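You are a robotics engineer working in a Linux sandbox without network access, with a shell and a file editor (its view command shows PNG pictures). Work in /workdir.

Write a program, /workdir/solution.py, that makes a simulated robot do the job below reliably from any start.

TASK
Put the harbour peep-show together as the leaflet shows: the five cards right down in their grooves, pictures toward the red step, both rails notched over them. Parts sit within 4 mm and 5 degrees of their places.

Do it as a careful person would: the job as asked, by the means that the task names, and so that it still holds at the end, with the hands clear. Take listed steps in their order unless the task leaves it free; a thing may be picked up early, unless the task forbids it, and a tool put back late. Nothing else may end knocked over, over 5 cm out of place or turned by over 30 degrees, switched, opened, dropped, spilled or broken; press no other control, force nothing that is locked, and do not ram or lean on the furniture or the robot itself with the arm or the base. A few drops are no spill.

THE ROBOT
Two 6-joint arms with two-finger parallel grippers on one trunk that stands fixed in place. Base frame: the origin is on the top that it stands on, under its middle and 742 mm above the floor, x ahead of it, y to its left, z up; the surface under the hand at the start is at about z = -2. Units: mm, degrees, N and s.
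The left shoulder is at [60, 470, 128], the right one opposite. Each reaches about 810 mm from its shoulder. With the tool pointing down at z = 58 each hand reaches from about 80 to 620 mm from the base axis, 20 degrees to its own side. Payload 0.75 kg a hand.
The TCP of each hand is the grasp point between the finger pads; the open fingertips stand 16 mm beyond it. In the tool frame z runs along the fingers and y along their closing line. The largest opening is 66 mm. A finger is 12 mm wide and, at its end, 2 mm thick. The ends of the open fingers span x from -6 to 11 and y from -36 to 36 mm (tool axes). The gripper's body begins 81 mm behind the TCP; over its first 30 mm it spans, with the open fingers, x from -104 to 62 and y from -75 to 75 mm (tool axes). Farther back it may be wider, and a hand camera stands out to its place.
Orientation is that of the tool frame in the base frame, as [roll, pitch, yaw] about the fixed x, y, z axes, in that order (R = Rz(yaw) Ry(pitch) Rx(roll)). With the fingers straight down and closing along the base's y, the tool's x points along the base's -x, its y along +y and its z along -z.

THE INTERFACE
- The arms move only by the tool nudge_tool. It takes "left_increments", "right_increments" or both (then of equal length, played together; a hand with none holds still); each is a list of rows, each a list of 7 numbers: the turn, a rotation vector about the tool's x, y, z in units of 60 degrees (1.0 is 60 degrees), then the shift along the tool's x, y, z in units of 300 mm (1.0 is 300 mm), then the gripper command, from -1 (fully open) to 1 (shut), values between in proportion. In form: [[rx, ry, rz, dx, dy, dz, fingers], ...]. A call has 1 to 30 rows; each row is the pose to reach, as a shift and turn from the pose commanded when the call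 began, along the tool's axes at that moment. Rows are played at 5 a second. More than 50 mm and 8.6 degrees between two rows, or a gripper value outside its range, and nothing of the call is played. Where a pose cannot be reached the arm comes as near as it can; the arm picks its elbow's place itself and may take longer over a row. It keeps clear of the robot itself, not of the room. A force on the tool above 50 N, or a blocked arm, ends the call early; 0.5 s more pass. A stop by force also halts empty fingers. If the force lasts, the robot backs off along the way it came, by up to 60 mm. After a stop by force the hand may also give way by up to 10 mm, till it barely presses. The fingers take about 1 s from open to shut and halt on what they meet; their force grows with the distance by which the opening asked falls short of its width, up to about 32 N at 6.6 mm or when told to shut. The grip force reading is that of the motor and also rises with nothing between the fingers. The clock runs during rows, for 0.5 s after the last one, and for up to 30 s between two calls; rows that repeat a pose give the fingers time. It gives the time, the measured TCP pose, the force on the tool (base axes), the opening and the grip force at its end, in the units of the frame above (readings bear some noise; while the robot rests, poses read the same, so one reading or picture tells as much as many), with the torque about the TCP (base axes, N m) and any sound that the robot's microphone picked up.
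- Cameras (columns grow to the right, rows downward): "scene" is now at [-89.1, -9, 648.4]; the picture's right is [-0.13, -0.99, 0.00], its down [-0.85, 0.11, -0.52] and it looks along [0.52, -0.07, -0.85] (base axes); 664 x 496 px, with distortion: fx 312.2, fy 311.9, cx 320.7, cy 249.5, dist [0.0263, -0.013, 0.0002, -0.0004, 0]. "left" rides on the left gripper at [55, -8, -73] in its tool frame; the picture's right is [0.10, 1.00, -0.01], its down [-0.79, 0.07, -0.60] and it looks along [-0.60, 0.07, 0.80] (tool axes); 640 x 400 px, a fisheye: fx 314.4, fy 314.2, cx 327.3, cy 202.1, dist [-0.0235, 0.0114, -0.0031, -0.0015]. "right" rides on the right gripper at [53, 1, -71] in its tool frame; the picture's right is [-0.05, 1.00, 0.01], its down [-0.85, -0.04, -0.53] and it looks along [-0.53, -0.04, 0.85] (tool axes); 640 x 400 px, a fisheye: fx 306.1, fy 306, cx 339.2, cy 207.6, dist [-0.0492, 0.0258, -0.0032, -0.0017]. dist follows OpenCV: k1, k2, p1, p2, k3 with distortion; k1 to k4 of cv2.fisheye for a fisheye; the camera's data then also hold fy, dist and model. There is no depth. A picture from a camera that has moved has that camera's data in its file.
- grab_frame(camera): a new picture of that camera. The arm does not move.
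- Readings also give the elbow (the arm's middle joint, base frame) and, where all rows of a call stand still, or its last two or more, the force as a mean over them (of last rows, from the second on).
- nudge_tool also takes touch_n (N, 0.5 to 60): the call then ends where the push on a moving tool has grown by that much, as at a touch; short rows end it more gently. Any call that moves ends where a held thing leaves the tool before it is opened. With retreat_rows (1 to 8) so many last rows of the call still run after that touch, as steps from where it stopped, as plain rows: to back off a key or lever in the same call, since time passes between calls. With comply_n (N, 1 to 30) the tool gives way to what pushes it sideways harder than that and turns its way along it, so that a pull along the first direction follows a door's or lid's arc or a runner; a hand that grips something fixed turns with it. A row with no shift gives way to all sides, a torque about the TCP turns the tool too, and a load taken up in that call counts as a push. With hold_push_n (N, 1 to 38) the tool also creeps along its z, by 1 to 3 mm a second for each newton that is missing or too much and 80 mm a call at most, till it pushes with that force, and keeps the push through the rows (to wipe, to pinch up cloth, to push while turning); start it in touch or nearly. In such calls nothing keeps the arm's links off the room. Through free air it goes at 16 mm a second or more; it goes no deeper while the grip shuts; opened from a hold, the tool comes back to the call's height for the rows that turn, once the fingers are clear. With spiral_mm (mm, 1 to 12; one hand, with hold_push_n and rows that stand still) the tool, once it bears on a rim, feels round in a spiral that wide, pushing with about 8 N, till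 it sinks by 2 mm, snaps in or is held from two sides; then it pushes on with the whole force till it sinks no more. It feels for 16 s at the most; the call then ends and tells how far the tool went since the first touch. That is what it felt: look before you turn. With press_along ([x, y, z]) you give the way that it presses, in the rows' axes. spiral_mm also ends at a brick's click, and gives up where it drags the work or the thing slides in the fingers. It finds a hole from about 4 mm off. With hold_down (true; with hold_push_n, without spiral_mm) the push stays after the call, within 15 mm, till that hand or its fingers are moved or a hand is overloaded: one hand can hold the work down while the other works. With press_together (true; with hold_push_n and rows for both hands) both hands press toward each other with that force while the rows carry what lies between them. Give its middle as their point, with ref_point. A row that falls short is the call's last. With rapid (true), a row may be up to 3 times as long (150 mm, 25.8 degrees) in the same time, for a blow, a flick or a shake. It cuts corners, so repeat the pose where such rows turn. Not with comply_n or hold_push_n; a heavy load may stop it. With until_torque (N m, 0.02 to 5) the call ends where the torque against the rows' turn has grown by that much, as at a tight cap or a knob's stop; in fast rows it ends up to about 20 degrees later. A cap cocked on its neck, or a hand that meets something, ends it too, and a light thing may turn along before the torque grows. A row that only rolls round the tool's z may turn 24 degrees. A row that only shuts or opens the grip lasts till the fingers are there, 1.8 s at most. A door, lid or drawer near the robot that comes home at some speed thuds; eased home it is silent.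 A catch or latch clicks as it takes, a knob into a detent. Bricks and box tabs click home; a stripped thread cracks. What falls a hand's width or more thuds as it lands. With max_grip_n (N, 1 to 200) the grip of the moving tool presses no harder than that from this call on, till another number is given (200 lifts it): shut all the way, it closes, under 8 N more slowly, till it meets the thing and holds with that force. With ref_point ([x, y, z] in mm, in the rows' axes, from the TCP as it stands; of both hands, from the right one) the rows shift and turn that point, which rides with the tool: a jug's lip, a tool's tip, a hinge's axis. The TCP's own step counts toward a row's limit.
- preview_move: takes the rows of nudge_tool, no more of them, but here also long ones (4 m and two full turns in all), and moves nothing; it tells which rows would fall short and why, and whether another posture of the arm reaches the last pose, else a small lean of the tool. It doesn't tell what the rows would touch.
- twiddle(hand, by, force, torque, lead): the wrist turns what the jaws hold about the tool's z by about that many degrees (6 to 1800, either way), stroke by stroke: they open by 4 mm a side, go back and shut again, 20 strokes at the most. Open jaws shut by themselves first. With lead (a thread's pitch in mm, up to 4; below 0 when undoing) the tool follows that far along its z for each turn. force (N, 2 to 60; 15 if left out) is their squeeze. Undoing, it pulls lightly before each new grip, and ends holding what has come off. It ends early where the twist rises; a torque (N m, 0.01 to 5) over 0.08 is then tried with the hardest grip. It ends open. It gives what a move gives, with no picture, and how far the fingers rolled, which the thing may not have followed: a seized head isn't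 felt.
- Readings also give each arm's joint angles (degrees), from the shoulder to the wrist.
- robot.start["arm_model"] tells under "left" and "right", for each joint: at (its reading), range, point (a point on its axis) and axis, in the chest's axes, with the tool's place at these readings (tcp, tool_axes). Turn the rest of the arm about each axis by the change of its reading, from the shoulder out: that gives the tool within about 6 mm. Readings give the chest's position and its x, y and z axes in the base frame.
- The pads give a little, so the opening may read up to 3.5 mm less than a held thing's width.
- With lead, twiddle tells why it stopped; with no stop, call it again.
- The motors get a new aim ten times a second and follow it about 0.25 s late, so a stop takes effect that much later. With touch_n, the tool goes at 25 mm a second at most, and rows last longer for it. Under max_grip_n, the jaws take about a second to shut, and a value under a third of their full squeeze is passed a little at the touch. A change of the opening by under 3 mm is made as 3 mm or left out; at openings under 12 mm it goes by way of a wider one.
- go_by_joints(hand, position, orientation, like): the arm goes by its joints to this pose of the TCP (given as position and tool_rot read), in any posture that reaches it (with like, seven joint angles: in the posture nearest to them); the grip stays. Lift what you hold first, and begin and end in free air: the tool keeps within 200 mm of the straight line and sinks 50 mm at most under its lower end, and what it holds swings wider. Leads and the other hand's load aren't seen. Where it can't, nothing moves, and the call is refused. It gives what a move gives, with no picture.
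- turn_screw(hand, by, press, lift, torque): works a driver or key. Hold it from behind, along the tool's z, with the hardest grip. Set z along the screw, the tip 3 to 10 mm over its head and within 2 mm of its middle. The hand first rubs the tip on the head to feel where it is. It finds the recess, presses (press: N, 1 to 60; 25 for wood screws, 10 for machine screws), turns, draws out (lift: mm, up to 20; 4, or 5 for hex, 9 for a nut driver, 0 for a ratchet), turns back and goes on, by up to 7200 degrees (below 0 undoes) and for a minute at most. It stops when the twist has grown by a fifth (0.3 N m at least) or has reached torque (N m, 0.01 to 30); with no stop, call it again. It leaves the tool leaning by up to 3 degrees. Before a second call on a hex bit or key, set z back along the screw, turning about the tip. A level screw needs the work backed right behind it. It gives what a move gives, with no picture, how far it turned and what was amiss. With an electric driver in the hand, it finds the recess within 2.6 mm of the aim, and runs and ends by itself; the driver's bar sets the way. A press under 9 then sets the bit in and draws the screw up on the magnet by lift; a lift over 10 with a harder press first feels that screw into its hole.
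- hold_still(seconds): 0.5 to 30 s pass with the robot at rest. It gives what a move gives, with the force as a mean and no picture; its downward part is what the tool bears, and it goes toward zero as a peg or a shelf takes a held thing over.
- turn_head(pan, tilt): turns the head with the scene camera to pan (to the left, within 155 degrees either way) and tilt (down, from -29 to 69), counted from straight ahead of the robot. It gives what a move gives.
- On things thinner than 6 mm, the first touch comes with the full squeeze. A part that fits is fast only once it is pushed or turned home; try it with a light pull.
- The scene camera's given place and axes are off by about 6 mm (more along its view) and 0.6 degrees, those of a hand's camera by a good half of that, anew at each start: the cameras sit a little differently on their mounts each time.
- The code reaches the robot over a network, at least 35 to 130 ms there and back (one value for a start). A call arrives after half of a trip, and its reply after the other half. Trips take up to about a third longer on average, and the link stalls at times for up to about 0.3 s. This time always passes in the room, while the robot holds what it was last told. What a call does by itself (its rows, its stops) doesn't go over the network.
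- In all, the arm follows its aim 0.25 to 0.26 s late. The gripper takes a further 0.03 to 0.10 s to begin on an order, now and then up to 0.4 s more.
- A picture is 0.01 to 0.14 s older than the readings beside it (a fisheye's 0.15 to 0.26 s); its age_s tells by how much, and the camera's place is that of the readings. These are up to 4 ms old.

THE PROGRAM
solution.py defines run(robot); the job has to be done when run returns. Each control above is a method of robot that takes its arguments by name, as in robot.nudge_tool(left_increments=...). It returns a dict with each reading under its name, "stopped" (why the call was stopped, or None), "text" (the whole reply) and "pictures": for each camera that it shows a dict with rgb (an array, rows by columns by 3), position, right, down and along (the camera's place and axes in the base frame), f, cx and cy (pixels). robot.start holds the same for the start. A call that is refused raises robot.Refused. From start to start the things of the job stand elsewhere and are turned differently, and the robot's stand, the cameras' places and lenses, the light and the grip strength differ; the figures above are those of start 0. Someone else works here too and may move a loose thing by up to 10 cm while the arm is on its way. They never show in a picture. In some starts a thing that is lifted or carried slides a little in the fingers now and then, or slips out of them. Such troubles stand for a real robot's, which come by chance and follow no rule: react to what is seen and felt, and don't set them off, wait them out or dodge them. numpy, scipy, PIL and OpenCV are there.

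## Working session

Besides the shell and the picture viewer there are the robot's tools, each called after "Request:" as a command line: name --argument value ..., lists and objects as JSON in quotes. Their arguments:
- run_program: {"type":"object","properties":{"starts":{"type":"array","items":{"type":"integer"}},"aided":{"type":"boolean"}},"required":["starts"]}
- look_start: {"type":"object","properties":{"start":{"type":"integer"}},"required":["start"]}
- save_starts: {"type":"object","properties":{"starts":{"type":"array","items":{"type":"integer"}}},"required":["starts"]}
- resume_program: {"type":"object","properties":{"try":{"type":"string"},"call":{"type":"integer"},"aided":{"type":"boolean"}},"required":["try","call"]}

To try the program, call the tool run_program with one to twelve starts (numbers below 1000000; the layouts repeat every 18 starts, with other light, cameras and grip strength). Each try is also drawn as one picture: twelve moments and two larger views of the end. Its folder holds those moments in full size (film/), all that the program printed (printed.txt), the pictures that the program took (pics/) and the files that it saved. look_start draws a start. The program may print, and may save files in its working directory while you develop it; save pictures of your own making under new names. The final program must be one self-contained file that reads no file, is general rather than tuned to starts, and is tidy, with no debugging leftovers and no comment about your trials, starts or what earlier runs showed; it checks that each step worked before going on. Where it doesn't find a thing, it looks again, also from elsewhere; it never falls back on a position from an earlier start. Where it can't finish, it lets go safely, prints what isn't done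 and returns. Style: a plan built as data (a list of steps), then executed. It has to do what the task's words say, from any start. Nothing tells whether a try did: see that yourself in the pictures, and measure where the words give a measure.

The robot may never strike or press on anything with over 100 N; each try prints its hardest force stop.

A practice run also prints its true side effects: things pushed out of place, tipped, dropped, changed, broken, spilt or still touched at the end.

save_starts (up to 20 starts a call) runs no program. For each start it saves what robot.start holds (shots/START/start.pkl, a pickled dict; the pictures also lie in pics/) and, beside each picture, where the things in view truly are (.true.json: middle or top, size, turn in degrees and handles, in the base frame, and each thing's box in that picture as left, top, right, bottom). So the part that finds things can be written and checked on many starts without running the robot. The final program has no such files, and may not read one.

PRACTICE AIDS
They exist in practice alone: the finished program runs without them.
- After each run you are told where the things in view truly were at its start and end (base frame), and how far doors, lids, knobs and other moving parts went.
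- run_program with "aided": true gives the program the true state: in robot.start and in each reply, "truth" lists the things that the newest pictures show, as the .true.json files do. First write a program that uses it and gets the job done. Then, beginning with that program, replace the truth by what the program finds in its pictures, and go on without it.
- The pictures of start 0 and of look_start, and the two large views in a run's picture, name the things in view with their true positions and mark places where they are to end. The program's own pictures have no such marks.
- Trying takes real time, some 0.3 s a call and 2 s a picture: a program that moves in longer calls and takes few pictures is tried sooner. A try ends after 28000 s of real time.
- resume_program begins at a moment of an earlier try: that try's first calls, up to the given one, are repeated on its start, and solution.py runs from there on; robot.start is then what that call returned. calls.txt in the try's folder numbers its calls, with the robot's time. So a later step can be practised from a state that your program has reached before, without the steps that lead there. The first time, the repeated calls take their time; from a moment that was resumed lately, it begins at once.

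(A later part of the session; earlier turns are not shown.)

```bash
cd /workdir && cat src/e_rig.py src/g_grips.py src/i_plan.py
```

```text
# ---------------------------------------------------------------- moving and looking

DOWN = turn("y", 180)
FINGER_END = np.array([3.5, 0, 16.0])


class Trouble(Exception):
    """Something did not go as it should."""


class Rig:
    """Moves the hands to true poses in spite of the joints' friction, and takes the pictures."""

    PLAY = np.radians([0.15, 1.1, 0.38, 0.14, 0.22, 0.14])

    def __init__(self, robot):
        self.robot = robot
        self.chains = {hand: Chain(robot.start, hand) for hand in HANDS}
        self.belief = Belief(self.chains)
        self.eyes = Eyes(self.belief)
        self.read, self.opening = {}, {}
        self.note(robot.start)
        self.command, self.gap = dict(self.read), dict(self.opening)
        self.trim = {hand: np.radians([0, -0.5, 0, 0, 0, 0]) for hand in HANDS}
        self.slack = {hand: np.zeros(6) for hand in HANDS}
        for hand in HANDS:
            mount = inverse(self.read[hand]) @ Picture(robot.start["pictures"][hand]).pose
            self.belief.put(hand + " camera", hand, mount, spread(3, 0.35))
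        self.mount_head(robot.start["pictures"]["scene"])

    def mount_head(self, data):
        self.belief.put("scene camera", None, Picture(data).pose, spread((5, 5, 8), 0.6))

    def turn_head(self, pan, tilt):
        self.note(self.robot.turn_head(pan=float(pan), tilt=float(tilt)))
        self.mount_head(self.robot.grab_frame(camera="scene")["pictures"]["scene"])

    def note(self, reply):
        for hand, chain in self.chains.items():
            rotation = Rotation.from_euler("xyz", reply[hand + "_tool_rot"], degrees=True).as_matrix()
            self.read[hand], self.opening[hand] = frame(reply[hand + "_position"], rotation), reply[hand + "_opening"]
            self.belief.follow(hand, chain.solve(self.read[hand], np.radians(reply[hand + "_joint angles"])[chain.MOVING]))

    def look(self, *cameras):
        """Takes pictures and places their cameras against the board; gives those that could be placed."""
        self.eyes.shapes.update({hand: hand_shape(self.opening[hand]) for hand in HANDS})
        self.eyes.pictures = {c: Picture(self.robot.grab_frame(camera=c)["pictures"][c]) for c in cameras}
        for hand in HANDS:
            if hand in cameras and self.gap[hand] > 25:
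                self.eyes.align([hand], [hand], least=0.7)
        if not self.belief.knows("stage"):
            return []
        self.belief.loosen("stage", spread((0.3, 0.3, 0), (0, 0, 0.2)))
        self.belief.loosen("scene camera", spread(0.1, 0.02))
        return [camera for camera in cameras if self.eyes.align([camera], ["board", "stage"], least=0.5) >= 0.5]

    def path(self, hand, goal, count):
        """Poses to command along a straight line, each ahead of its place by the joints' friction."""
        chain, offsets = self.chains[hand], self.belief.offsets[hand]
        goal = goal @ inverse(self.belief.local[hand])
        first, last = self.belief.joints[hand] + offsets, chain.posture(goal)
        start, joints, poses = chain.forward(first)[0], first, []
        for share in 0.5 - 0.5 * np.cos(np.pi * np.arange(1, count + 1) / count):
            pose, guess = between(start, goal, share), first + share * (last - first)
            if abs(last - first).max() > 0.7:
                pose[:3, :3] = chain.forward(guess)[0][:3, :3]
            before, joints = joints, chain.solve(pose, guess) if chain.stretch(pose) < 598 else guess
            self.slack[hand] = np.clip(self.slack[hand] + (joints - before) / np.radians(0.04), -1, 1)
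            poses.append(chain.forward(joints - offsets + self.trim[hand] + self.PLAY * self.slack[hand])[0])
        return poses, joints - offsets

    def play(self, paths):
        """Commands these poses, row by row and both hands together."""
        rows = [{hand: self.command[hand] for hand in paths}]
        for poses in zip(*paths.values()):
            last, row = rows[-1], dict(zip(paths, poses))
            parts = 1 + int(max((np.array(apart(last[hand], row[hand])) / (48, 8.2)).max() for hand in paths))
            rows += [{hand: between(last[hand], row[hand], (i + 1) / parts) for hand in paths} for i in range(parts)]
        for begin in range(1, len(rows), 20):
            increments = {}
            for hand in paths:
                steps = [inverse(self.command[hand]) @ row[hand] for row in rows[begin:begin + 20]]
                fingers = np.clip(1 - self.gap[hand] / 33, -1, 1)
                increments[hand + "_increments"] = [
                    np.r_[np.degrees(vector_of(step)) / 60, step[:3, 3] / 300, fingers].tolist() for step in steps]
            reply = self.robot.nudge_tool(**increments)
            self.command.update(rows[begin:begin + 20][-1])
            self.note(reply)
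            if reply["stopped"] or "short by" in reply["text"]:
                for hand in paths:
                    self.command[hand] = self.chains[hand].forward(self.belief.joints[hand] + self.trim[hand])[0]
                raise Trouble(f"a move ended early ({reply['stopped'] or 'out of reach'})")

    def move(self, goals, pace=40.0, free=True):
        """Takes each hand straight to its goal, by at most `pace` mm a row. What a move through free air
        misses is allowed for from then on."""
        count = 2
        for hand, goal in goals.items():
            mm, degrees = apart(self.belief.pose(hand), goal)
            swing = np.degrees(abs(self.chains[hand].posture(goal) - self.belief.joints[hand] - self.belief.offsets[hand]))
            count = max(count, int(1.6 * max(mm, 5.5 * degrees, 4 * swing.max()) / pace) + 2)
        paths = {hand: self.path(hand, goal, count) for hand, goal in goals.items()}
        self.play({hand: poses + poses[-1:] for hand, (poses, _) in paths.items()})
        if free:
            for hand, (_, joints) in paths.items():
                self.trim[hand] += 0.7 * np.clip(joints - self.belief.joints[hand], -0.06, 0.06)

    def grip(self, hand, gap):
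        self.gap[hand] = gap
        self.play({hand: [self.command[hand]] * 3})

    def aloft(self, hand, pose, height=20.0):
        """The pose, raised till the fingers and their load are so far above the finished peep-show, and leant
        toward the shoulder as far as it takes to reach it."""
        belief, part = self.belief, self.belief.load(hand)
        points = carry(belief.local[part], belief.scale * SHAPES[part].corners) if part else [FINGER_END]
        height += belief.scale * (RAIL_SEATS["left"].pose[2, 3] + RAIL_TOP)
        height += belief.pose("board")[2, 3] if belief.knows("board") else BOARD_DEPTH
        axis = unit(np.cross((0, 0, 1), self.chains[hand].shoulder - pose[:3, 3]))
        for lean in np.radians(range(0, 65, 5)):
            leant = frame(pose[:3, 3], rotation_of(axis * lean) @ pose[:3, :3])
            leant = raised(leant, height - carry(leant, points)[:, 2].min())
            if self.chains[hand].strain(leant) < 3:
                return leant
        raise Trouble(f"a place is out of the {hand} hand's reach")

    def lookout(self, hand, y=0.0):
        """Where a hand waits, with its camera on the stage."""
        pose = self.belief.pose("stage", (GROOVES[2], y, 0)) @ turn("z", -65 * SIDE[hand])
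        return self.aloft(hand, pose @ frame((-210, 0, 0)) @ turn("y", -25) @ DOWN, 35)

    def stand_back(self):
        """Takes both hands to their lookouts, and opens those that are empty."""
        self.gap.update({hand: 66 for hand in HANDS if not self.belief.load(hand)})
        self.move({hand: self.lookout(hand) for hand in HANDS})
# ---------------------------------------------------------------- choosing grips

# The tool's pose in the part's axes, the width between the pads, how far they open beforehand, and how
# ill the grip suits seating the part and passing it to the other hand.
Grip = namedtuple("Grip", "pose width gap seating passing")
IMPOSSIBLE, HANDOVER = 100.0, 25.0


def pinch(spot, lean, way, beyond):
    """A tool that comes down on a spot and closes along its x, with the fingers ending so far beyond it."""
    return spot @ turn("x", lean) @ turn("z", way) @ DOWN @ frame((0, 0, beyond) - FINGER_END)


def grips(part, size):
    for way, (room, tight) in product((-90, 90), ((30, 0.0), (15, 0.6))):
        if part in CARDS:
            for lean in range(-40, 41, 10):
                pose = pinch(frame((0, 0, size * CARD_TOP - 9)), lean, way, 13)
                yield Grip(pose, 3, 3 + room, tight + (lean / 25) ** 2, IMPOSSIBLE)
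            continue
        for roll, y, lean in product((0, 90, 180, 270), (-42, -14, 14, 42), range(-30, 31, 15)):
            high, wide = size * np.array((12, RAIL_TOP) if roll % 180 else (RAIL_TOP, 12))
            spot = frame((0, size * y, size * RAIL_TOP / 2)) @ turn("y", roll)
            spot = spot @ frame((0, 0, max(high / 2 - 11, 5.5 + abs(lean) / 14 - high / 2)))
            outer = abs(y) > PITCH
            yield Grip(pinch(spot, lean, way, 4), wide, round(wide) + room,
                       tight + (lean / 20) ** 2 + 2 * outer + IMPOSSIBLE * (roll > 0),
                       tight + (lean / 20 + np.sign(y)) ** 2 + 2 * (not outer))


def cheapest(options):
    return min(options, key=lambda option: option[0])


class Planner:
    """Weighs grips by the arms' reach and by the room round the gripper, for one part and its seat."""

    def __init__(self, rig, part, seat):
        self.belief, self.chains, self.part, self.seat = rig.belief, rig.chains, part, seat
        others = [name for name in SHAPES if name != part and self.belief.knows(name)]
        mast = [(45 * np.cos(angle), 45 * np.sin(angle), z) for angle in np.arange(0, 6.3, 0.5) for z in range(0, 400, 20)]
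        self.obstacles = np.vstack([mast] + [carry(self.belief.pose(name), self.belief.scale * SHAPES[name].points)
                                             for name in others])

    @staticmethod
    def crowding(pose, gap, points, wanted):
        room = hand_bulk(gap).distance(carry(inverse(pose), points)).min()
        return IMPOSSIBLE if room < 0 else 5 * max(1 - room / wanted, 0) ** 2

    def cost(self, hand, pose, gap, lift):
        """How awkward it is to come down to this pose from so far above."""
        if pose[2, 2] > -0.64:
            return IMPOSSIBLE
        strain = max(self.chains[hand].strain(pose), self.chains[hand].strain(raised(pose, lift)))
        return strain if strain >= IMPOSSIBLE else strain + self.crowding(pose, gap, self.obstacles, 8)

    def seating(self, hand, hold):
        """The cost of seating the part with this hold, and the tool's pose then."""
        ends = [goal @ hold for goal in self.belief.goals(self.part, self.seat)]
        return cheapest((self.cost(hand, end, release_gap(self.part), self.seat.depth + 20), end) for end in ends)

    def choose(self, hands, taking):
        """The best hand and grip, and the part's pose for it; `taking` gives the cost of a grip and that pose."""
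        options = []
        for hand, grip in product(hands, grips(self.part, self.belief.scale)):
            cost, pose = taking(hand, grip)
            if cost < IMPOSSIBLE:
                seating = grip.seating + (self.seating(hand, grip.pose)[0] if grip.seating < IMPOSSIBLE else 0)
                cost += min(seating, HANDOVER + grip.passing)
            options.append((cost, hand, grip, pose))
        if cheapest(options)[0] >= IMPOSSIBLE:
            raise Trouble(f"there is no way to take the {self.part}")
        return cheapest(options)[1:]

    def pick(self):
        pose = self.belief.pose(self.part)

        def taking(hand, grip):
            return self.cost(hand, pose @ grip.pose, grip.gap, 40) + max(0, -SIDE[hand] * pose[1, 3]) / 50, pose

        return self.choose(HANDS, taking)

    def handover(self):
        giver, hold = self.belief.parent[self.part], inverse(self.belief.local[self.part])
        body, meeting = carry(hold, hand_bulk(45).points), frame((320, 0, self.belief.pose("board")[2, 3] + 200))

        def taking(taker, grip):
            tools = {giver: hold, taker: grip.pose}
            left, right = (tools[hand][:3, 2] for hand in HANDS)
            crowding = self.crowding(grip.pose, grip.gap, body, 40)
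            if crowding >= IMPOSSIBLE or abs(left @ right) > 0.95:
                return IMPOSSIBLE, None
            y, z = unit(right - left), -unit(left + right)
            pose = meeting @ frame(rotation=[np.cross(y, z), y, z])
            return crowding + sum(self.chains[hand].strain(pose @ tool) for hand, tool in tools.items()), pose

        return self.choose([OTHER[giver]], taking)


def release_gap(part):
    return 16 if part in CARDS else 28
# ---------------------------------------------------------------- the plan

Step = namedtuple("Step", "text action arguments", defaults=[()])
ATTEMPTS = 5
PLAN = [
    Step("find the stage", Job.find_stage),
    Step("find the cards", Job.find_cards),
    Step("read the leaflet", Job.read_leaflet),
    *(Step(f"put card {number + 1} into its groove", Job.fit_card, (number,)) for number in range(len(CARDS))),
    Step("check that all cards still sit", Job.check_cards),
    Step("find the rails", Job.find_rails),
    Step("notch the right rail over the cards", Job.fit_rail, ("right",)),
    Step("notch the left rail over the cards", Job.fit_rail, ("left",)),
    Step("check that both rails still sit", Job.check_rails),
]


def attempt(job, step, times):
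    """Tries a step till it works, and takes the hands clear after each failure; tells whether it worked."""
    mishaps = (Trouble, job.rig.robot.Refused)
    for _ in range(times):
        try:
            step.action(job, *step.arguments)
            return True
        except mishaps as trouble:
            print(f"Could not {step.text}: {trouble}.")
        try:
            job.recover()
        except mishaps as trouble:
            print(f"Could not take the hands clear: {trouble}.")
    return False


def run(robot):
    job = Job(robot)
    for number, step in enumerate(PLAN):
        if not attempt(job, step, ATTEMPTS):
            attempt(job, Step("put down what is held", Job.put_away), 2)
            print("Not done: " + "; ".join(left.text for left in PLAN[number:]) + ".")
            return
    print("The peep-show is together.")
```

```bash
cd /workdir && cat src/a_geometry.py src/f_scout.py; cat ed.py fault.py
```

```text
"""Puts the harbour peep-show together: five cards into the stage's grooves, then two rails over them.

The parts are known by their shapes. Their edges are matched to the cameras' pictures, which tells where
they are and how far the arms' readings are off. The steps are listed in PLAN, at the end of the file.
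"""
import copy
from collections import namedtuple
from functools import lru_cache
from itertools import combinations, product

import cv2
import numpy as np
from scipy.optimize import linear_sum_assignment
from scipy.spatial import ConvexHull
from scipy.spatial.transform import Rotation


# ---------------------------------------------------------------- poses

def frame(shift=(0, 0, 0), rotation=None):
    """A pose as a 4 x 4 matrix."""
    pose = np.eye(4)
    pose[:3, 3] = shift
    if rotation is not None:
        pose[:3, :3] = rotation
    return pose


def rotation_of(vector):
    return cv2.Rodrigues(np.asarray(vector, float))[0]


def vector_of(pose):
    return Rotation.from_matrix(pose[:3, :3]).as_rotvec()


def turn(axis, degrees):
    return frame(rotation=rotation_of(np.eye(3)["xyz".index(axis)] * np.radians(degrees)))


def raised(pose, height):
    return frame((0, 0, height)) @ pose


def scaled(pose, size):
    return frame(size * pose[:3, 3], pose[:3, :3])


def inverse(pose):
    return frame(-pose[:3, :3].T @ pose[:3, 3], pose[:3, :3].T)


def carry(pose, points):
    return np.asarray(points, float) @ pose[:3, :3].T + pose[:3, 3]


def between(a, b, share):
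    turned = rotation_of(share * vector_of(inverse(a) @ b))
    return frame(a[:3, 3] + share * (b[:3, 3] - a[:3, 3]), a[:3, :3] @ turned)


def apart(a, b):
    """Millimetres and degrees between two poses."""
    step = inverse(a) @ b
    return np.linalg.norm(step[:3, 3]), np.degrees(np.linalg.norm(vector_of(step)))


def adjoint(pose):
    """Takes a small shift and turn in the pose's own axes to the axes that it is given in."""
    rotation = pose[:3, :3]
    return np.block([[rotation, np.cross(pose[:3, 3], rotation.T).T], [np.zeros((3, 3)), rotation]])


def unit(vectors):
    return vectors / (np.linalg.norm(vectors, axis=-1, keepdims=True) + 1e-9)


# ---------------------------------------------------------------- solids

def box(x, y, z):
    return [(a, b, c) for a in x for b in y for c in z]


def bevelled(x, y, z, dx=0.0, dy=0.0, dz=3.0):
    """A box whose end at z[1] is narrowed by chamfers."""
    shoulder = z[1] - np.copysign(dz, z[1] - z[0])
    x, y = sorted(x), sorted(y)
    return box(x, y, (z[0], shoulder)) + box((x[0] + dx, x[1] - dx), (y[0] + dy, y[1] - dy), z[1:])


class Shape:
    """Convex solids, each with a material, and points spread along their edges."""

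    def __init__(self, solids, spacing=3.0, back=None):
        self.back = back
        self.materials = np.array([MATERIALS.index(material) for _, material in solids])
        self.corners = np.vstack([corners for corners, _ in solids])
        self.middle = (self.corners.min(0) + self.corners.max(0)) / 2
        self.centres = np.array([np.mean(corners, 0) for corners, _ in solids])
        self.radii = np.array([np.linalg.norm(c - np.mean(c, 0), axis=1).max() for c, _ in solids])
        self.planes, points, tangents, owners = [], [], [], []
        for (corners, _), material in zip(solids, self.materials):
            corners = np.unique(np.array(corners, float), axis=0)
            planes = np.unique(ConvexHull(corners).equations.round(6), axis=0)
            self.planes.append(planes)
            on = (abs(corners @ planes[:, :3].T + planes[:, 3]) < 1e-2).astype(int)
            for i, j in zip(*np.nonzero(np.triu(on @ on.T >= 2, 1))):
                edge = corners[j] - corners[i]
                count = int(np.clip(np.linalg.norm(edge) // spacing, 1, 50))
                points.append(corners[i] + edge * (np.arange(count)[:, None] + 0.5) / count)
                tangents.append(np.tile(unit(edge), (count, 1)))
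                owners.append(np.full(count, material))
        real = np.hstack(owners) != MATERIALS.index("vague")
        self.edges = np.repeat(np.arange(len(points)), [len(p) for p in points])[real]
        self.points, self.tangents = np.vstack(points)[real], np.vstack(tangents)[real]
        scatter = np.random.default_rng(0).uniform(self.corners.min(0), self.corners.max(0), (800, 3))
        self.filling = scatter[self.distance(scatter) < 0]

    def distance(self, points):
        """Roughly how far the points lie outside."""
        return np.min([(points @ planes[:, :3].T + planes[:, 3]).max(-1) for planes in self.planes], 0)

    def cast(self, eye, rays):
        """Distance, material and normal of what each ray meets first."""
        depth = np.full(len(rays), np.inf)
        material = np.zeros(len(rays), int)
        normal = np.zeros((len(rays), 3))
        sights = self.centres - eye
        passes = (sights @ rays.T) ** 2 > ((sights ** 2).sum(1) - self.radii ** 2)[:, None]
        for index in np.nonzero(passes.any(1))[0]:
            planes, near = self.planes[index], np.nonzero(passes[index])[0]
            slope = planes[:, :3] @ rays[near].T + 1e-12
            reach = -(planes[:, :3] @ eye + planes[:, 3])[:, None] / slope
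            entries = np.where(slope < 0, reach, -np.inf)
            entry, leave = entries.max(0), np.where(slope > 0, reach, np.inf).min(0)
            hit = (entry < leave) & (entry > 0) & (entry < depth[near])
            depth[near[hit]], material[near[hit]] = entry[hit], self.materials[index]
            normal[near[hit]] = planes[entries[:, hit].argmax(0), :3]
        if self.back:
            material[(normal[:, 0] > 0.9) & (material != MATERIALS.index("vague"))] = MATERIALS.index(self.back)
        return depth, material, normal


# ---------------------------------------------------------------- pictures

def tone(rgb):
    """Logarithmic colour: brightness, then two measures of hue."""
    mix = np.float32([[0.4, 0.71, 0.41], [0.55, -0.71, 0.41], [0.25, 0, -0.82]])
    return np.log(np.asarray(rgb, np.float32) + 22) @ mix


def alike(tones, rgb):
    """How near these tones are to a colour, however bright and vivid the picture is."""
    seen, due = tones[..., 1:], tone(rgb)[1:]
    vividness = np.clip(seen @ due / (due @ due), 0.7, 2)[..., None]
    return np.exp(-(((seen / vividness - due) / 0.3) ** 2).sum(-1))


class Picture:
    """One picture with its lens; points and rays are in the camera's own axes."""

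    def __init__(self, data):
        self.rgb = cv2.GaussianBlur(np.asarray(data["rgb"], np.float32), (0, 0), 0.6)
        axes = np.array([data["right"], data["down"], data["along"]]).T
        self.pose = frame(data["position"], Rotation.from_matrix(axes).as_matrix())
        self.focal = np.array([data["f"], data.get("fy", data["f"])])
        self.centre = np.array([data["cx"], data["cy"]])
        self.dist = np.r_[data.get("dist", ()), np.zeros(5)]
        self.fisheye = data.get("model") == "fisheye"
        self.size = np.array(self.rgb.shape[1::-1])
        self.sharp = tone(self.rgb)
        self.soft = tone(cv2.GaussianBlur(self.rgb, (0, 0), 1.8))
        smooth = cv2.GaussianBlur(self.rgb, (0, 0), 1.0)
        high, low = smooth.max(2), smooth.min(2)
        black = ((high < 62) & (high - low < 0.22 * high + 3)).astype(np.uint8)
        self.black = cv2.morphologyEx(black, cv2.MORPH_OPEN, np.ones((5, 5))).astype(np.float32)

    def project(self, points):
        x, y, z = np.moveaxis(points, -1, 0)
        k = self.dist
        if self.fisheye:
            radius = np.hypot(x, y) + 1e-9
            angle = np.minimum(np.arctan2(radius, z), 1.5)
            gain = angle * np.polyval([k[3], k[2], k[1], k[0], 1], angle ** 2) / radius
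            u, v = x * gain, y * gain
        else:
            z = np.maximum(z, 0.55 * np.hypot(x, y) + 1e-9)
            x, y = x / z, y / z
            r2 = x * x + y * y
            gain = np.polyval([k[4], k[1], k[0], 1], r2)
            u = x * gain + 2 * k[2] * x * y + k[3] * (r2 + 2 * x * x)
            v = y * gain + k[2] * (r2 + 2 * y * y) + 2 * k[3] * x * y
        return np.stack([u, v], -1) * self.focal + self.centre

    def rays(self, pixels):
        aim = (np.asarray(pixels, float) - self.centre) / self.focal
        flat = aim.copy()
        for _ in range(6):
            radius = np.linalg.norm(flat, axis=-1, keepdims=True) + 1e-9
            angle = radius if self.fisheye else np.arctan(radius)
            rays = np.concatenate([flat * np.sin(angle) / radius, np.cos(angle)], -1)
            flat += aim - (self.project(rays) - self.centre) / self.focal
        return rays

    def shows(self, pixels, margin=3):
        inside = ((pixels > margin) & (pixels < self.size - 1 - margin)).all(-1)
        return inside & (np.linalg.norm((pixels - self.centre) / self.focal, axis=-1) < (0.98 if self.fisheye else 1.5))


def read(image, pixels):
    """The image's values at any array of pixel positions."""
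    flat = np.asarray(pixels, np.float32).reshape(-1, 2)
    grid = np.resize(flat, (len(flat) // 1024 + 1, 1024, 2))
    values = cv2.remap(image, grid, None, cv2.INTER_LINEAR, borderMode=cv2.BORDER_REPLICATE)
    return values.reshape(-1, *image.shape[2:])[:len(flat)].reshape(*np.shape(pixels)[:-1], *image.shape[2:])
# ---------------------------------------------------------------- finding things

Guess = namedtuple("Guess", "pose doubt handicap")


def rolled(rail, size, degrees):
    """A rail's pose after a turn round its long axis."""
    middle = frame(size * SHAPES[RAILS[0]].middle)
    return rail @ middle @ turn("y", degrees) @ inverse(middle)


class Scout:
    """Finds the stage, the leaflet and the parts, and keeps track of them."""

    IN_HAND = (spread((1, 0.1, 1), (0.15, 1.5, 0.15)), spread((4, 0.3, 4), (1, 6, 1)), spread((14, 0.5, 8), (2, 18, 2)))
    AT_REST = (spread(0.8, 0.8), spread(4, 4), spread((2, 25, 2), 1))

    # How a card can stand in a holder: as it should, off to one side, back to front, askew, or on the rim.
    STANCES = (*(Guess(turn("z", way), spread((0.5, slide, 0.5), (0.3, 2, 0.3)), 0)
                 for way, slide in ((0, 3), (0, 20), (180, 3))),
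               *(Guess(raised(turn("x", tilt), height), spread((2, 12, 3), (2.5, 4, 2.5)), 0.04)
                 for tilt, height in ((0, 0), (-9, 11), (9, 11), (0, 22))))

    def __init__(self, rig):
        self.rig, self.belief, self.eyes = rig, rig.belief, rig.eyes

    def viewpoints(self):
        """Looks from where the hands are, then from one place after another."""
        rig = self.rig
        yield rig.look(*CAMERAS)
        for x, y in ((400, 280), (220, 250), (260, 140), (430, 140)):
            rig.move({hand: rig.aloft(hand, frame((x, side * y, 0)) @ turn("z", -30 * side) @ DOWN, 110)
                      for hand, side in SIDE.items()})
            yield rig.look(*CAMERAS)

    def find_stage(self):
        rig, belief, eyes = self.rig, self.belief, self.eyes
        for name in SHAPES:
            if belief.parent.get(name) not in HANDS:
                belief.forget(name)
        rig.turn_head(0, 58)
        for _ in self.viewpoints():
            for pose in eyes.spot("scene", "stage", frame((0, 0, -18)), 25, count=4):
                belief.put("board", None, pose, spread((9, 7, 6), (0.1, 0.1, 2.5)))
                belief.put("stage", "board", np.eye(4), spread((0.6, 0.6, 0.1), (0.05, 0.05, 0.4)))
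                if eyes.align(["scene"], ["board", "stage"], least=0.55) >= 0.55:
                    rig.stand_back()
                    if len(rig.look(*CAMERAS)) < len(CAMERAS):
                        raise Trouble("the cameras do not agree on the stage")
                    return
            belief.forget("stage")
            belief.forget("board")
        raise Trouble("the stage is not in sight")

    def read_leaflet(self):
        """Gives the cards in the order in which the leaflet puts them in, from the back to the front."""
        rig, eyes = self.rig, self.eyes
        for _ in self.viewpoints():
            sheet = eyes.sheet("scene", self.belief.pose("board") @ EASEL)
            if sheet is not None:
                break
        else:
            raise Trouble("the leaflet is not in sight")
        for hand in sorted(HANDS, key=lambda hand: -SIDE[hand] * sheet[1, 3]):
            order, margin = card_order([self.read_panel(hand, sheet @ frame((0, *spot))) for spot in PANELS])
            rig.stand_back()
            if margin > 0.06:
                return order
        raise Trouble("the leaflet cannot be made out")

    def read_panel(self, hand, panel):
        rig, other = self.rig, OTHER[hand]
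        views = [frame(panel[:3, 3]) @ turn("z", -slant * SIDE[hand]) @ turn("y", -48) @ DOWN @ frame((35, 0, -190))
                 for slant in (15, 25, 35, 45, 55)]
        view = min(views, key=lambda view: max(rig.chains[hand].strain(view), 1))
        rig.move({hand: view, other: rig.lookout(other, 120 * SIDE[other])})
        rig.look(hand)
        return self.eyes.ink(hand, panel)

    def locate(self, part, fresh=True):
        """Seeks a part wherever it can be; unless the pictures have to be fresh, in the newest ones first."""
        self.belief.forget(part)
        seek = self.seek_card if part in CARDS else self.seek_rail
        if not fresh and seek(part, list(self.eyes.pictures)):
            return
        if not any(seek(part, cameras) for cameras in self.viewpoints()):
            raise Trouble(f"the {part} is not in sight")

    def vacant(self, poses):
        """Those of the poses where no part is known to be."""
        taken = [self.belief.pose(part) for part in CARDS + RAILS if self.belief.knows(part)]
        return [pose for pose in poses if all(apart(pose, other)[0] > 12 for other in taken)]

    def seek_card(self, card, cameras):
        """Tries the free holders and grooves, those first that show the card's colour."""
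        poses = self.vacant(map(self.belief.place, HOLDER_SEATS + GROOVE_SEATS))
        colouring = np.array([self.eyes.colouring(cameras, card, pose) for pose in poses])
        paler = colouring.max() - colouring
        guesses = [Guess(poses[i] @ stance.pose, stance.doubt, stance.handicap + paler[i])
                   for stance in self.STANCES for i in np.argsort(paler) if paler[i] < 0.15]
        return self.eyes.recognise(cameras, card, guesses, np.eye(4), least=0.6, enough=0.78)

    def seek_rail(self, rail, cameras):
        """Tries the free seats, then what looks like a rail between the arms' bases and the leaflet, down on
        the board or up on the cards."""
        belief, eyes, middle = self.belief, self.eyes, SHAPES[rail].middle
        guesses = [Guess(pose, spread(3, 3), 0) for pose in self.vacant(map(belief.place, RAIL_SEATS.values()))]
        if eyes.recognise(cameras, rail, guesses, frame(middle), least=0.7):
            return True
        back = belief.pose("board", (BOARD_X[1] - 25, 0, 0))
        for level, camera in product((0, FLOOR + CARD_TOP), cameras[::-1]):
            for pose in eyes.spot(camera, rail, frame(-middle), back[2, 3] + belief.scale * level + 8, count=6):
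                room = min(np.linalg.norm(pose[:2, 3] - chain.shoulder[:2]) for chain in self.rig.chains.values())
                if carry(inverse(back), pose[:3, 3])[0] > 0 or room < 160:
                    continue
                guesses = [Guess(rolled(pose, belief.scale, roll), spread(6, 5), 0) for roll in (0, 90, 270)]
                if eyes.recognise(cameras, rail, guesses, frame(middle), least=0.6) and self.examine(rail):
                    return True
        return False

    def examine(self, rail):
        """Looks from near by and from the side whether this is a rail, and which way its teeth point."""
        rig, belief, middle = self.rig, self.belief, SHAPES[rail].middle
        pose, place = belief.pose(rail), belief.pose(rail, middle)[:3, 3]
        belief.forget(rail)
        hand = "left" if place[1] > 0 else "right"
        heading = frame(place) @ turn("z", np.degrees(np.arctan2(pose[1, 1], pose[0, 1])))
        views = [heading @ frame((0, aside, 0)) @ turn("z", way) @ DOWN for aside in (-110, 110) for way in (0, 180)]
        view = min(views, key=lambda view: rig.chains[hand].strain(raised(view, 160)) + abs(view[0, 3] - 260) / 100)
        rig.move({hand: rig.aloft(hand, view), OTHER[hand]: rig.lookout(OTHER[hand], -60 * SIDE[hand])})
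        cameras = rig.look(*CAMERAS)
        for doubt, least in ((spread((5, 20, 5), 5), 0.6), (spread(2, 2), 0.8)):
            poses = [rolled(pose, belief.scale, roll) for roll in (0, 90, 180, 270)]
            guesses = [Guess(pose, doubt, 0.05 * (pose[2, 2] < -0.7)) for pose in poses]
            if not self.eyes.recognise(cameras, rail, guesses, frame(middle), least, enough=1):
                belief.forget(rail)
                return False
            pose = belief.pose(rail)
        return True

    def review(self, parts):
        """Looks at these parts anew, and seeks those that are gone."""
        belief, cameras = self.belief, self.rig.look(*CAMERAS)
        for part in [part for part in parts if not (belief.knows(part) and self.track(part, cameras))]:
            if belief.parent.get(part) not in HANDS:
                self.locate(part)

    def track(self, part, cameras):
        """Fits a part to the newest pictures, with more and more room to have moved; tells whether it is there."""
        belief = self.belief
        held = belief.parent[part] in HANDS
        about = inverse(belief.local[part]) if held else frame(SHAPES[part].middle)
        guesses = [Guess(belief.pose(part), doubt, 0.03 * i) for i, doubt in enumerate(self.IN_HAND if held else self.AT_REST)]
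        return self.eyes.recognise(cameras, part, guesses, about, least=0.55)
def sub(path, old, new, count=1):
    path='/workdir/src/'+[f for f in sorted(__import__('os').listdir('/workdir/src')) if f.startswith(path+'_')][0]
    s=open(path).read(); assert old in s, (path, old); open(path,'w').write(s.replace(old,new,count))
def cut(path, a, b, new):
    path='/workdir/src/'+[f for f in sorted(__import__('os').listdir('/workdir/src')) if f.startswith(path+'_')][0]
    s=open(path).read(); i=s.index(a); j=s.index(b,i+1) if b else len(s); open(path,'w').write(s[:i]+new+s[j:])

# ================================================================ fault injection (development only)
_F = dict(done=set())
def _drop(s, hand, gap):
    s.rig.grip(hand, gap); s.rig.grip(hand, 0); print('(dropped)')
    raise Trouble('emulated slip')
def _once(k):
    if k in _F['done']: return False
    _F['done'].add(k); return True
@_wrap(Job, 'lift')
def _(old, s, hand):
    part = s.belief.load(hand)
    if part in ('red', 'purple') and _once(part):
        s.rig.move({hand: raised(s.belief.pose(hand), 30)}, pace=20, free=False)
        P = s.belief.pose(part); rng = np.random.default_rng(int(abs(P[:3, 3]).sum() * 100))
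        s.rig.move({hand: P @ frame((0, 62, 0)) @ turn('z', rng.choice([-1.2, 1.2])) @ frame((0, -62, 0)) @ inverse(s.belief.local[part])}, pace=10)
        _drop(s, hand, 8)
    old(s, hand)
@_wrap(Job, 'bring')
def _(old, s, part, seat, *a, **k):
    hand = s.belief.parent[part]
    if part in RAILS and _once('rail'):
        s.rig.move({hand: frame((0, 45, -10)) @ s.belief.pose(hand) @ turn('z', 20)})
        _drop(s, hand, 25)
    return old(s, part, seat, *a, **k)
```

```bash
cd /workdir && cat src/b_kit.py src/c_belief.py; cat src/z_debug.py; cat lg.sh
```

```text
# ---------------------------------------------------------------- the kit
# Proportions of the kit; its true size is measured. Stage and board: x away from the red step, z up
# from the board's top. Cards and rails: x through the part, y along it, z up from its lower edge.

COLOURS = {
    "unknown": (0, 0, 0), "vague": (0, 0, 0), "robot": (52, 50, 44), "wood": (228, 194, 105),
    "groove": (85, 62, 28), "step": (195, 48, 38), "felt": (97, 107, 92), "ply": (200, 150, 85),
    "rail": (76, 49, 27), "card back": (185, 160, 125), "yellow": (230, 195, 50), "green": (66, 135, 54),
    "red": (205, 54, 36), "blue": (48, 96, 175), "purple": (112, 56, 115)}
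MATERIALS = list(COLOURS)
PALETTE = np.array(list(COLOURS.values()), float)
TONE_RANGES = {"rail": ((4.1, 0.07, 0.2), (5.42, 0.45, 0.92)), "wood": ((6.0, -0.15, 0.2), (7.0, 0.24, 0.85)),
               "step": ((4.9, 0.38, 0.1), (6.2, 1.3, 1.6))}

HANDS = ("left", "right")
CAMERAS = (*HANDS, "scene")
SIDE, OTHER = {"left": 1, "right": -1}, {"left": "right", "right": "left"}
CARDS = ("blue", "green", "purple", "red", "yellow")
RAILS = ("first rail", "second rail")

BOARD_X, BOARD_Y, BOARD_DEPTH = (-98.7, 221.3), (-340.2, 341.2), 14.0
HOLDERS = ((161.4, -215.1), (51.2, -205.5), (161.6, 226.8), (61.2, 201.3), (-39.3, 216.4))
PITCH = 28.0
GROOVES = 6.0 + PITCH * np.arange(2, -3, -1)
FLOOR, WALL_TOP = 11.9, 46.6
CARD_TOP, CARD_BAR, NOTCH_FLOOR, NOTCH_Y = 112.0, 96.0, 106.0, 52.1
RAIL_TOP, RAIL_TEETH = 26.8, 9.6
SCENERY = {"blue": (20, 72), "green": (42, 85), "purple": (8, CARD_BAR), "red": (18, 70)}

# The leaflet: the plane behind the board in which it is sought, its height and width, and where the five
# pictures that each add a card are, to the left of its middle and above it.
EASEL = frame((305, 0, 118)) @ turn("y", 28)
SHEET, PANEL = (300, 420), (60, 60)
PANELS = ((50, 68), (-50, 68), (-150, 68), (150, -20), (50, -20))

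# Where a part goes on its owner, how far it sinks in there, and how much farther the hand may aim to press it home.
Seat = namedtuple("Seat", "owner pose depth press")
GROOVE_SEATS = [Seat("stage", frame((x, 0, FLOOR)), WALL_TOP - FLOOR, 1.0) for x in GROOVES]
HOLDER_SEATS = [Seat("board", frame((x, y, 0)), 23.6, 0.0) for x, y in HOLDERS]
RAIL_SEATS = {side: Seat("stage", frame((GROOVES[2], sign * NOTCH_Y, FLOOR + NOTCH_FLOOR - RAIL_TEETH)) @ turn("z", 90),
                         CARD_TOP - NOTCH_FLOOR + RAIL_TEETH, 3.0) for side, sign in SIDE.items()}


def stage_shape():
    solids = [(box((-80.3, 80), (-85.4, 85.4), (0, FLOOR)), "wood"),
              (box((-78.7, -68), (-60, 60), (FLOOR, 18.2)), "step")]
    cuts = np.sort(np.r_[GROOVES - 1.9, GROOVES + 1.9, GROOVES[2] - 72.2, GROOVES[2] + 72.2])
    for side in (-1, 1):
        teeth = (side * 66, side * 76)
        solids.append((bevelled(cuts[[0, -1]], (side * 76, side * 85.4), (FLOOR, WALL_TOP), dy=2.1, dz=2.7), "wood"))
        solids += [(bevelled(x, teeth, (FLOOR, WALL_TOP), dx=2.1, dz=3.7), "wood") for x in cuts.reshape(-1, 2)]
        solids += [(box(x, (side * 66.2, side * 76), (14, 43)), "groove") for x in cuts[1:-1].reshape(-1, 2)]
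    return Shape(solids)


def board_shape():
    solids = [(box(BOARD_X, BOARD_Y, (-1, 0)), "felt"), (box(BOARD_X, BOARD_Y, (-BOARD_DEPTH, -1)), "ply")]
    for a in (-1, 1):
        for b in (-1, 1):
            solids.append((box((a * 81.6, a * 91), (b * 49.4, b * 73), (0, 6.3)), "wood"))
            solids.append((box((a * 44.5, a * 68.1), (b * 86.6, b * 96), (0, 6.3)), "wood"))
            solids += [(bevelled((x + a * 2.2, x + a * 12), (y + b * 59.2, y + b * 77.4), (0, 23.6), dx=0.8, dz=2.1),
                        "wood") for x, y in HOLDERS]
    return Shape(solids)


def card_shape(colour):
    thick, wide = (-1.6, 1.6), (-75.1, 75.1)
    sill, scenery = SCENERY.get(colour, (CARD_BAR, CARD_BAR))
    solids = [(box(thick, wide, (0, sill)), colour), (box(thick, wide, (CARD_BAR, NOTCH_FLOOR)), colour),
              (box(thick, (-45.4, 45.4), (NOTCH_FLOOR, CARD_TOP)), colour)]
    solids += [(box(thick, (side * 58.9, side * 75.1), (NOTCH_FLOOR, CARD_TOP)), colour) for side in (-1, 1)]
    if scenery > sill:
        solids += [(box(thick, (side * 62.3, side * 75.1), (sill, CARD_BAR)), colour) for side in (-1, 1)]
        solids.append((box((-1.5, 1.5), (-62.3, 62.3), (sill, scenery)), "vague"))
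    return Shape(solids, back="card back")


def rail_shape():
    notches = GROOVES - GROOVES[2]
    cuts = np.sort(np.r_[notches - 2, notches + 2, -70, 70])
    teeth = [(bevelled((-6, 6), y, (RAIL_TEETH, 0), dy=2.2, dz=4.5), "rail") for y in cuts.reshape(-1, 2)]
    return Shape(teeth + [(box((-6, 6), (-70, 70), (RAIL_TEETH, RAIL_TOP)), "rail")], spacing=2.0)


def finger_solids(opening):
    """The ends and the roots of the fingers, in tool axes and true size."""
    end = np.array(box((-0.6, 9.3), (-0.3, 1.2), (16,)) + box((-14.2, 18), (3.2, 17.4), (-25,)))
    root = np.array(box((-16, 22), (1, 26), (-22,)) + box((-30, 30), (0, 42), (-81,)))
    return [((corners + (0, opening / 2, 0)) * (1, side, 1), material)
            for side in (-1, 1) for corners, material in ((end, "robot"), (root, "vague"))]


def hand_shape(opening):
    """A gripper as the cameras see it."""
    body = [box((-40, 40), (-75, 75), (-115, -81)), box((-40, 40), (-35, 35), (-230, -115)),
            box((-108, -40), (-28, 28), (-135, -78))]
    return Shape(finger_solids(opening) + [(corners, "vague") for corners in body], spacing=2.0)


@lru_cache(maxsize=None)
def hand_bulk(opening):
    """The room that a gripper and its camera take up."""
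    body = [box((-104, 62), (-75, 75), (-200, -81)), box((35, 75), (-25, 25), (-100, -62))]
    return Shape([(corners, "robot") for corners in body + [c for c, _ in finger_solids(opening)]], spacing=8.0)


SHAPES = {"board": board_shape(), "stage": stage_shape(), **{card: card_shape(card) for card in CARDS},
          **dict.fromkeys(RAILS, rail_shape())}
# ---------------------------------------------------------------- kinematics

class Chain:
    """One arm's six joints; angles are in radians."""

    MOVING = [0, 1, 3, 4, 5, 6]

    def __init__(self, start, hand):
        model = start["arm_model"][hand]
        chest = frame(start["chest position"], np.array(start["chest axes"]).T)
        self.rest = np.radians(model["at"])[self.MOVING]
        self.limits = np.radians(model["range"])[self.MOVING]
        self.points = carry(chest, model["point"])[self.MOVING]
        self.axes = unit(np.array(model["axis"])[self.MOVING] @ chest[:3, :3].T)
        self.tool = chest @ frame(model["tcp"], np.array(model["tool_axes"]).T)
        self.tool[:3, :3] = rotation_of(vector_of(self.tool))
        self.shoulder = self.points[1]
        self.wrist = carry(inverse(self.tool), self.points[4])

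    def forward(self, joints):
        """The tool's pose, and the twist in base axes that each joint gives it."""
        pose, points, axes = np.eye(4), [], []
        for point, axis, angle in zip(self.points, self.axes, joints - self.rest):
            points.append(carry(pose, point))
            axes.append(pose[:3, :3] @ axis)
            rotation = rotation_of(axis * angle)
            pose = pose @ frame(point - rotation @ point, rotation)
        return pose @ self.tool, np.hstack([np.cross(points, axes), axes]).T

    def stretch(self, pose):
        return np.linalg.norm(carry(pose, self.wrist) - self.shoulder)

    def solve(self, goal, joints):
        """The joints that come nearest to a pose, found from those given."""
        lever = np.array([1, 1, 1, 200, 200, 200])
        for _ in range(30):
            pose, twists = self.forward(joints)
            step = inverse(pose) @ goal
            error, slopes = lever * np.r_[step[:3, 3], vector_of(step)], lever[:, None] * (adjoint(inverse(pose)) @ twists)
            if abs(error).max() < 1e-3:
                break
            joints = joints + np.linalg.solve(slopes.T @ slopes + (100 + error @ error) * np.eye(6), slopes.T @ error)
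        return joints

    def posture(self, goal):
        """The joints for a pose, with the elbow up and the wrist not flipped."""
        now, then = (carry(pose, self.wrist) - self.shoulder for pose in (self.tool, goal))
        swing = np.angle(complex(*then[:2]) / complex(*now[:2])) * self.axes[0, 2]
        joints = np.r_[self.rest[0] + swing, np.radians([10, 75, 0, 90, 0])]
        pose, twists = self.forward(joints)
        joints[5] = vector_of(goal @ inverse(pose)) @ twists[3:, 5]
        return (self.solve(goal, joints) + np.pi) % (2 * np.pi) - np.pi

    def strain(self, goal):
        """How awkward a pose is for the arm: below 1 if easy, 100 or more if it can't be taken."""
        if self.stretch(goal) > 592:
            return 100.0
        joints = self.posture(goal)
        room = np.degrees(np.minimum(joints - self.limits[:, 0], self.limits[:, 1] - joints))
        if room.min() < 5 or joints[4] < np.radians(12) or max(apart(self.forward(joints)[0], goal)) > 1:
            return 100.0
        return (max(self.stretch(goal) - 545, 0) / 30) ** 2 + (np.maximum(1 - room / 20, 0) ** 2).sum() + 0.08 * joints[5] ** 2


# ---------------------------------------------------------------- where everything is

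def spread(mm, degrees):
    """Standard deviations of a shift and a turn; each is one number, or one for every axis."""
    return np.r_[np.broadcast_to(mm, 3), np.radians(np.broadcast_to(degrees, 3))]


class Belief:
    """A Kalman filter over a tree of poses: the kit and its size, the cameras, and the arms' reading errors."""

    SLOP = spread(0.9, 0.25)

    def __init__(self, chains):
        self.chains = chains
        names = [*SHAPES, "scene camera", *(hand + part for hand in HANDS for part in ("", " arm", " camera"))]
        self.slots = {name: slice(1 + 6 * i, 7 + 6 * i) for i, name in enumerate(names)}
        self.cov = np.zeros((1 + 6 * len(names),) * 2)
        self.scale, self.cov[0, 0] = 0.95, 0.03 ** 2
        self.parent, self.local, self.joints, self.offsets = {}, {}, {}, {}
        for hand in HANDS:
            slot = self.slots[hand + " arm"]
            self.joints[hand], self.offsets[hand] = chains[hand].rest, np.zeros(6)
            self.cov[slot, slot] = np.diag(np.radians([1.0, 1.2, 1.2, 2.2, 2.2, 2.2]) ** 2)
            self.put(hand, None, np.eye(4), self.SLOP)

    def copy(self):
        twin = copy.copy(self)
        twin.__dict__.update({key: copy.copy(value) for key, value in vars(self).items()})
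        return twin

    def become(self, other):
        vars(self).update(vars(other.copy()))

    def knows(self, name):
        return name in self.local

    def forget(self, name):
        self.local.pop(name, None)
        self.parent.pop(name, None)

    def load(self, hand):
        """The part that a hand holds, if any."""
        return next((part for part in CARDS + RAILS if self.parent.get(part) == hand), None)

    def size(self, name):
        return self.scale if name in SHAPES else 1.0

    def motion(self, name):
        """A thing's pose, and its twist in base axes for a change of each unknown."""
        if name is None:
            return np.eye(4), np.zeros((6, len(self.cov)))
        pose, twists = self.motion(self.parent[name])
        if name in HANDS:
            pose, twists[:, self.slots[name + " arm"]] = self.chains[name].forward(self.joints[name] + self.offsets[name])
        pose = pose @ self.local[name]
        twists[:, self.slots[name]] = adjoint(pose)
        return pose, twists

    def pose(self, name, at=(0, 0, 0)):
        """The pose of a thing, or of a point of its shape."""
        return self.motion(name)[0] @ frame(self.size(name) * np.array(at))

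    def place(self, seat):
        return self.pose(seat.owner) @ scaled(seat.pose, self.scale)

    def goals(self, part, seat):
        """The poses in which a part sits right; a rail fits either way round."""
        return [self.place(seat) @ turn("z", way) for way in ((0, 180) if part in RAILS else (0,))]

    def relative(self, name, viewer):
        """A thing's pose as a viewer sees it, and its apparent twist in its own axes."""
        (pose, twists), (eye, eye_twists) = self.motion(name), self.motion(viewer)
        twists = adjoint(inverse(pose)) @ (twists - eye_twists)
        if name in SHAPES:
            twists[:3, 0] += carry(inverse(pose), eye[:3, 3]) / self.scale
        return inverse(eye) @ pose, twists

    def rewrite(self, name, rows):
        mapping = np.eye(len(self.cov))
        mapping[self.slots[name]] = rows
        self.cov = mapping @ self.cov @ mapping.T

    def put(self, name, parent, local, doubt, about=(0, 0, 0)):
        """Sets a thing down anew, at a pose in its parent's proportions."""
        self.parent[name], self.local[name] = parent, scaled(local, self.size(parent))
        rows = np.zeros((6, len(self.cov)))
        if parent in SHAPES:
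            rows[:3, 0] = local[:3, 3] @ local[:3, :3]
        self.rewrite(name, rows)
        self.loosen(name, doubt, self.pose(name, about))

    def hang(self, name, parent):
        """From now on the thing moves with this parent."""
        (pose, twists), (base, base_twists) = self.motion(name), self.motion(parent)
        self.parent[name], self.local[name] = parent, inverse(base) @ pose
        self.rewrite(name, adjoint(inverse(pose)) @ (twists - base_twists))

    def loosen(self, name, doubt, about=None):
        """The thing may have moved by so much, along and round the axes of the given pose."""
        root = np.diag(doubt) if about is None else adjoint(inverse(self.pose(name)) @ about) * doubt
        self.cov[self.slots[name], self.slots[name]] += root @ root.T

    def follow(self, hand, joints):
        """Takes new joint readings; what was known of the arm's passing error fades as it moves."""
        kept = np.exp(-0.01 - np.linalg.norm(joints - self.joints[hand]) / 0.6)
        self.joints[hand], self.local[hand] = joints, between(np.eye(4), self.local[hand], kept)
        self.rewrite(hand, kept * np.eye(len(self.cov))[self.slots[hand]])
        self.loosen(hand, self.SLOP * np.sqrt(1 - kept ** 2))

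    def root(self):
        values, vectors = np.linalg.eigh(self.cov)
        return vectors * np.sqrt(np.maximum(values, 0))

    def shift(self, change):
        self.scale += change[0]
        for hand in HANDS:
            self.offsets[hand] = self.offsets[hand] + change[self.slots[hand + " arm"]]
        for name, local in self.local.items():
            step = change[self.slots[name]]
            self.local[name] = local @ frame(step[:3], rotation_of(step[3:]))


# ================================================================ development only
import pickle, traceback, time
np.set_printoptions(precision=2, suppress=True, linewidth=220)
_LOG, _LOOKS, _N = [], [], [0]
def _six(T): return np.r_[T[:3, 3], np.degrees(vector_of(T))].round(1)
def _say(*a): _LOG.append(' '.join(str(x) for x in a))
def _wrap(cls, name):
    def deco(f):
        old = getattr(cls, name); setattr(cls, name, lambda self, *a, **k: f(old, self, *a, **k))
    return deco
@_wrap(Rig, 'note')
def _(old, s, r):
    s.last = r; old(s, r)
    extra = [l for l in r['text'].split('\n') if any(w in l.lower() for w in ('sound', 'heard', 'thud', 'short', 'stop', 'slip', 'clear'))]
    if r['stopped'] or extra: _say('   !!', r['t'], r['stopped'], extra)
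@_wrap(Rig, 'move')
def _(old, s, goals, **k):
    s._free = k.get('free', True)
    try: old(s, goals, **k)
    finally:
        s._free = None
        for h, g in goals.items():
            p = s.belief.pose(h)
            _say(f"  mv t{s.last['t']:.0f}", h[0], g[:3, 3].round(0), 'err', (p - g)[:3, 3].round(1), np.degrees(vector_of(p @ inverse(g))).round(1), 'F', s.last[h + '_wrist_force'], 'o', s.opening[h], 'trim', np.degrees(s.trim[h]).round(1), k or '')
@_wrap(Rig, 'grip')
def _(old, s, h, g):
    p = s.belief.pose(h); old(s, h, g); _say('  grip', h, g, '->', s.opening[h], s.last[h + '_grip_force'], _six(inverse(p) @ s.belief.pose(h)))
@_wrap(Picture, '__init__')
def _(old, s, d):
    old(s, d); s.data = dict(d, rgb=cv2.imencode('.png', np.asarray(d['rgb']))[1])
@_wrap(Rig, 'look')
def _(old, s, *c):
    _say(' LOOK', len(_LOOKS), c); before = vars(s.belief.copy()); before.pop('chains')
    try: return old(s, *c)
    finally: _LOOKS.append(dict(belief=before, opening=dict(s.opening), gap=dict(s.gap), pics={k: p.data for k, p in s.eyes.pictures.items()}))
@_wrap(Eyes, 'align')
def _(old, s, cams, names, **k):
    n = names[-1]; ref = cams[0] + ' camera' if n in HANDS + ('stage',) else s.belief.parent[n]
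    a = inverse(s.belief.pose(ref)) @ s.belief.pose(n); r = old(s, cams, names, **k)
    d = _six(inverse(a) @ inverse(s.belief.pose(ref)) @ s.belief.pose(n))
    if n in HANDS + ('stage',): _LOG[-1] += f' | {cams[0][0]}:{n[0]} {r:.2f} {np.linalg.norm(d[:3]):.1f}'
    else: _say('   al', n, f'{r:.2f}', d)
    return r
@_wrap(Job, 'insert')
def _(old, s, part, seat):
    s._seat = (part, seat); _say('INSERT', part); old(s, part, seat)
@_wrap(Job, 'release')
def _(old, s, part, seat):
    old(s, part, seat); _say('PRINT', part[:3], *abs(s.miss(part, seat)).max(0).round(1))
@_wrap(Job, 'sees')
def _(old, s, part, *a):
    r = old(s, part, *a)
    if not r: print('(unseen)', part, len(_LOOKS) - 1)
    elif getattr(s, '_seat', [0])[0] == part: _say('   miss', part, s.miss(*s._seat).round(1).tolist())
    return r
@_wrap(Scout, 'track')
def _(old, s, part, cams):
    a = s.belief.local[part] @ frame(SHAPES[part].middle); r = old(s, part, cams); d = _six(inverse(a) @ s.belief.local[part] @ frame(SHAPES[part].middle))
    if abs(d).max() > 3: _say('SHIFT', len(_LOOKS) - 1, part, s.belief.parent[part], d); _print(f'[{part[:3]} {abs(d).max():.0f}]', end='')
    return r
@_wrap(Planner, 'choose')
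def _(old, s, *a):
    r = old(s, *a); _say('CHOOSE', s.part, r[0], _six(r[1].pose), np.round(r[1][1:], 1), _six(r[2])); return r
_co = card_order
def card_order(inks):
    r = _co(inks); _say('LEAFLET', r, np.round(inks, 2).tolist())
    if r[0] != ['yellow', 'green', 'red', 'blue', 'purple'] or r[1] < .12: print('LEAFLET', r)
    return r
_MOVES = []
@_wrap(Rig, 'play')
def _(old, s, paths):
    q0 = {h: s.belief.joints[h].copy() for h in paths}
    old(s, paths)
    for h in paths:
        q = s.belief.joints[h]
        _MOVES.append(dict(h=h, q0=q0[h], q=q.copy(), cmd=s.chains[h].solve(s.command[h], q), trim=s.trim[h].copy(), slack=s.slack[h].copy(), n=len(paths[h]), t=s.last['t'], F=s.last[h + '_wrist_force'], load=s.belief.load(h), free=getattr(s, '_free', None)))
_print = print
def print(*a, **k): _print(*a, **k); _say('PRINT', *a)
_run = run
def run(robot):
    t = time.process_time()
    try: _run(robot)
    except Exception: print(traceback.format_exc()[-700:]); _say(traceback.format_exc())
    print('cpu', round(time.process_time() - t), 'looks', len(_LOOKS))
    open('log.txt', 'w').write('\n'.join(_LOG) + '\n')
    pickle.dump(dict(start={k: v for k, v in robot.start.items() if k != 'pictures'}, looks=_LOOKS, moves=_MOVES), open('looks.pkl', 'wb'))
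#!/bin/bash
# lg.sh run from to
sed -n "$2,$3p" runs/$1/log.txt | sed -E "s/ +/ /g; s/\[ /[/g; s/ \]/]/g; s/'//g; s/pace: //; s/, free: False/ c/; s/\(left, right, scene\)//; s/-0\. /0 /g; s/, / /g; s/ trim \[[^]]*\]//" 
```

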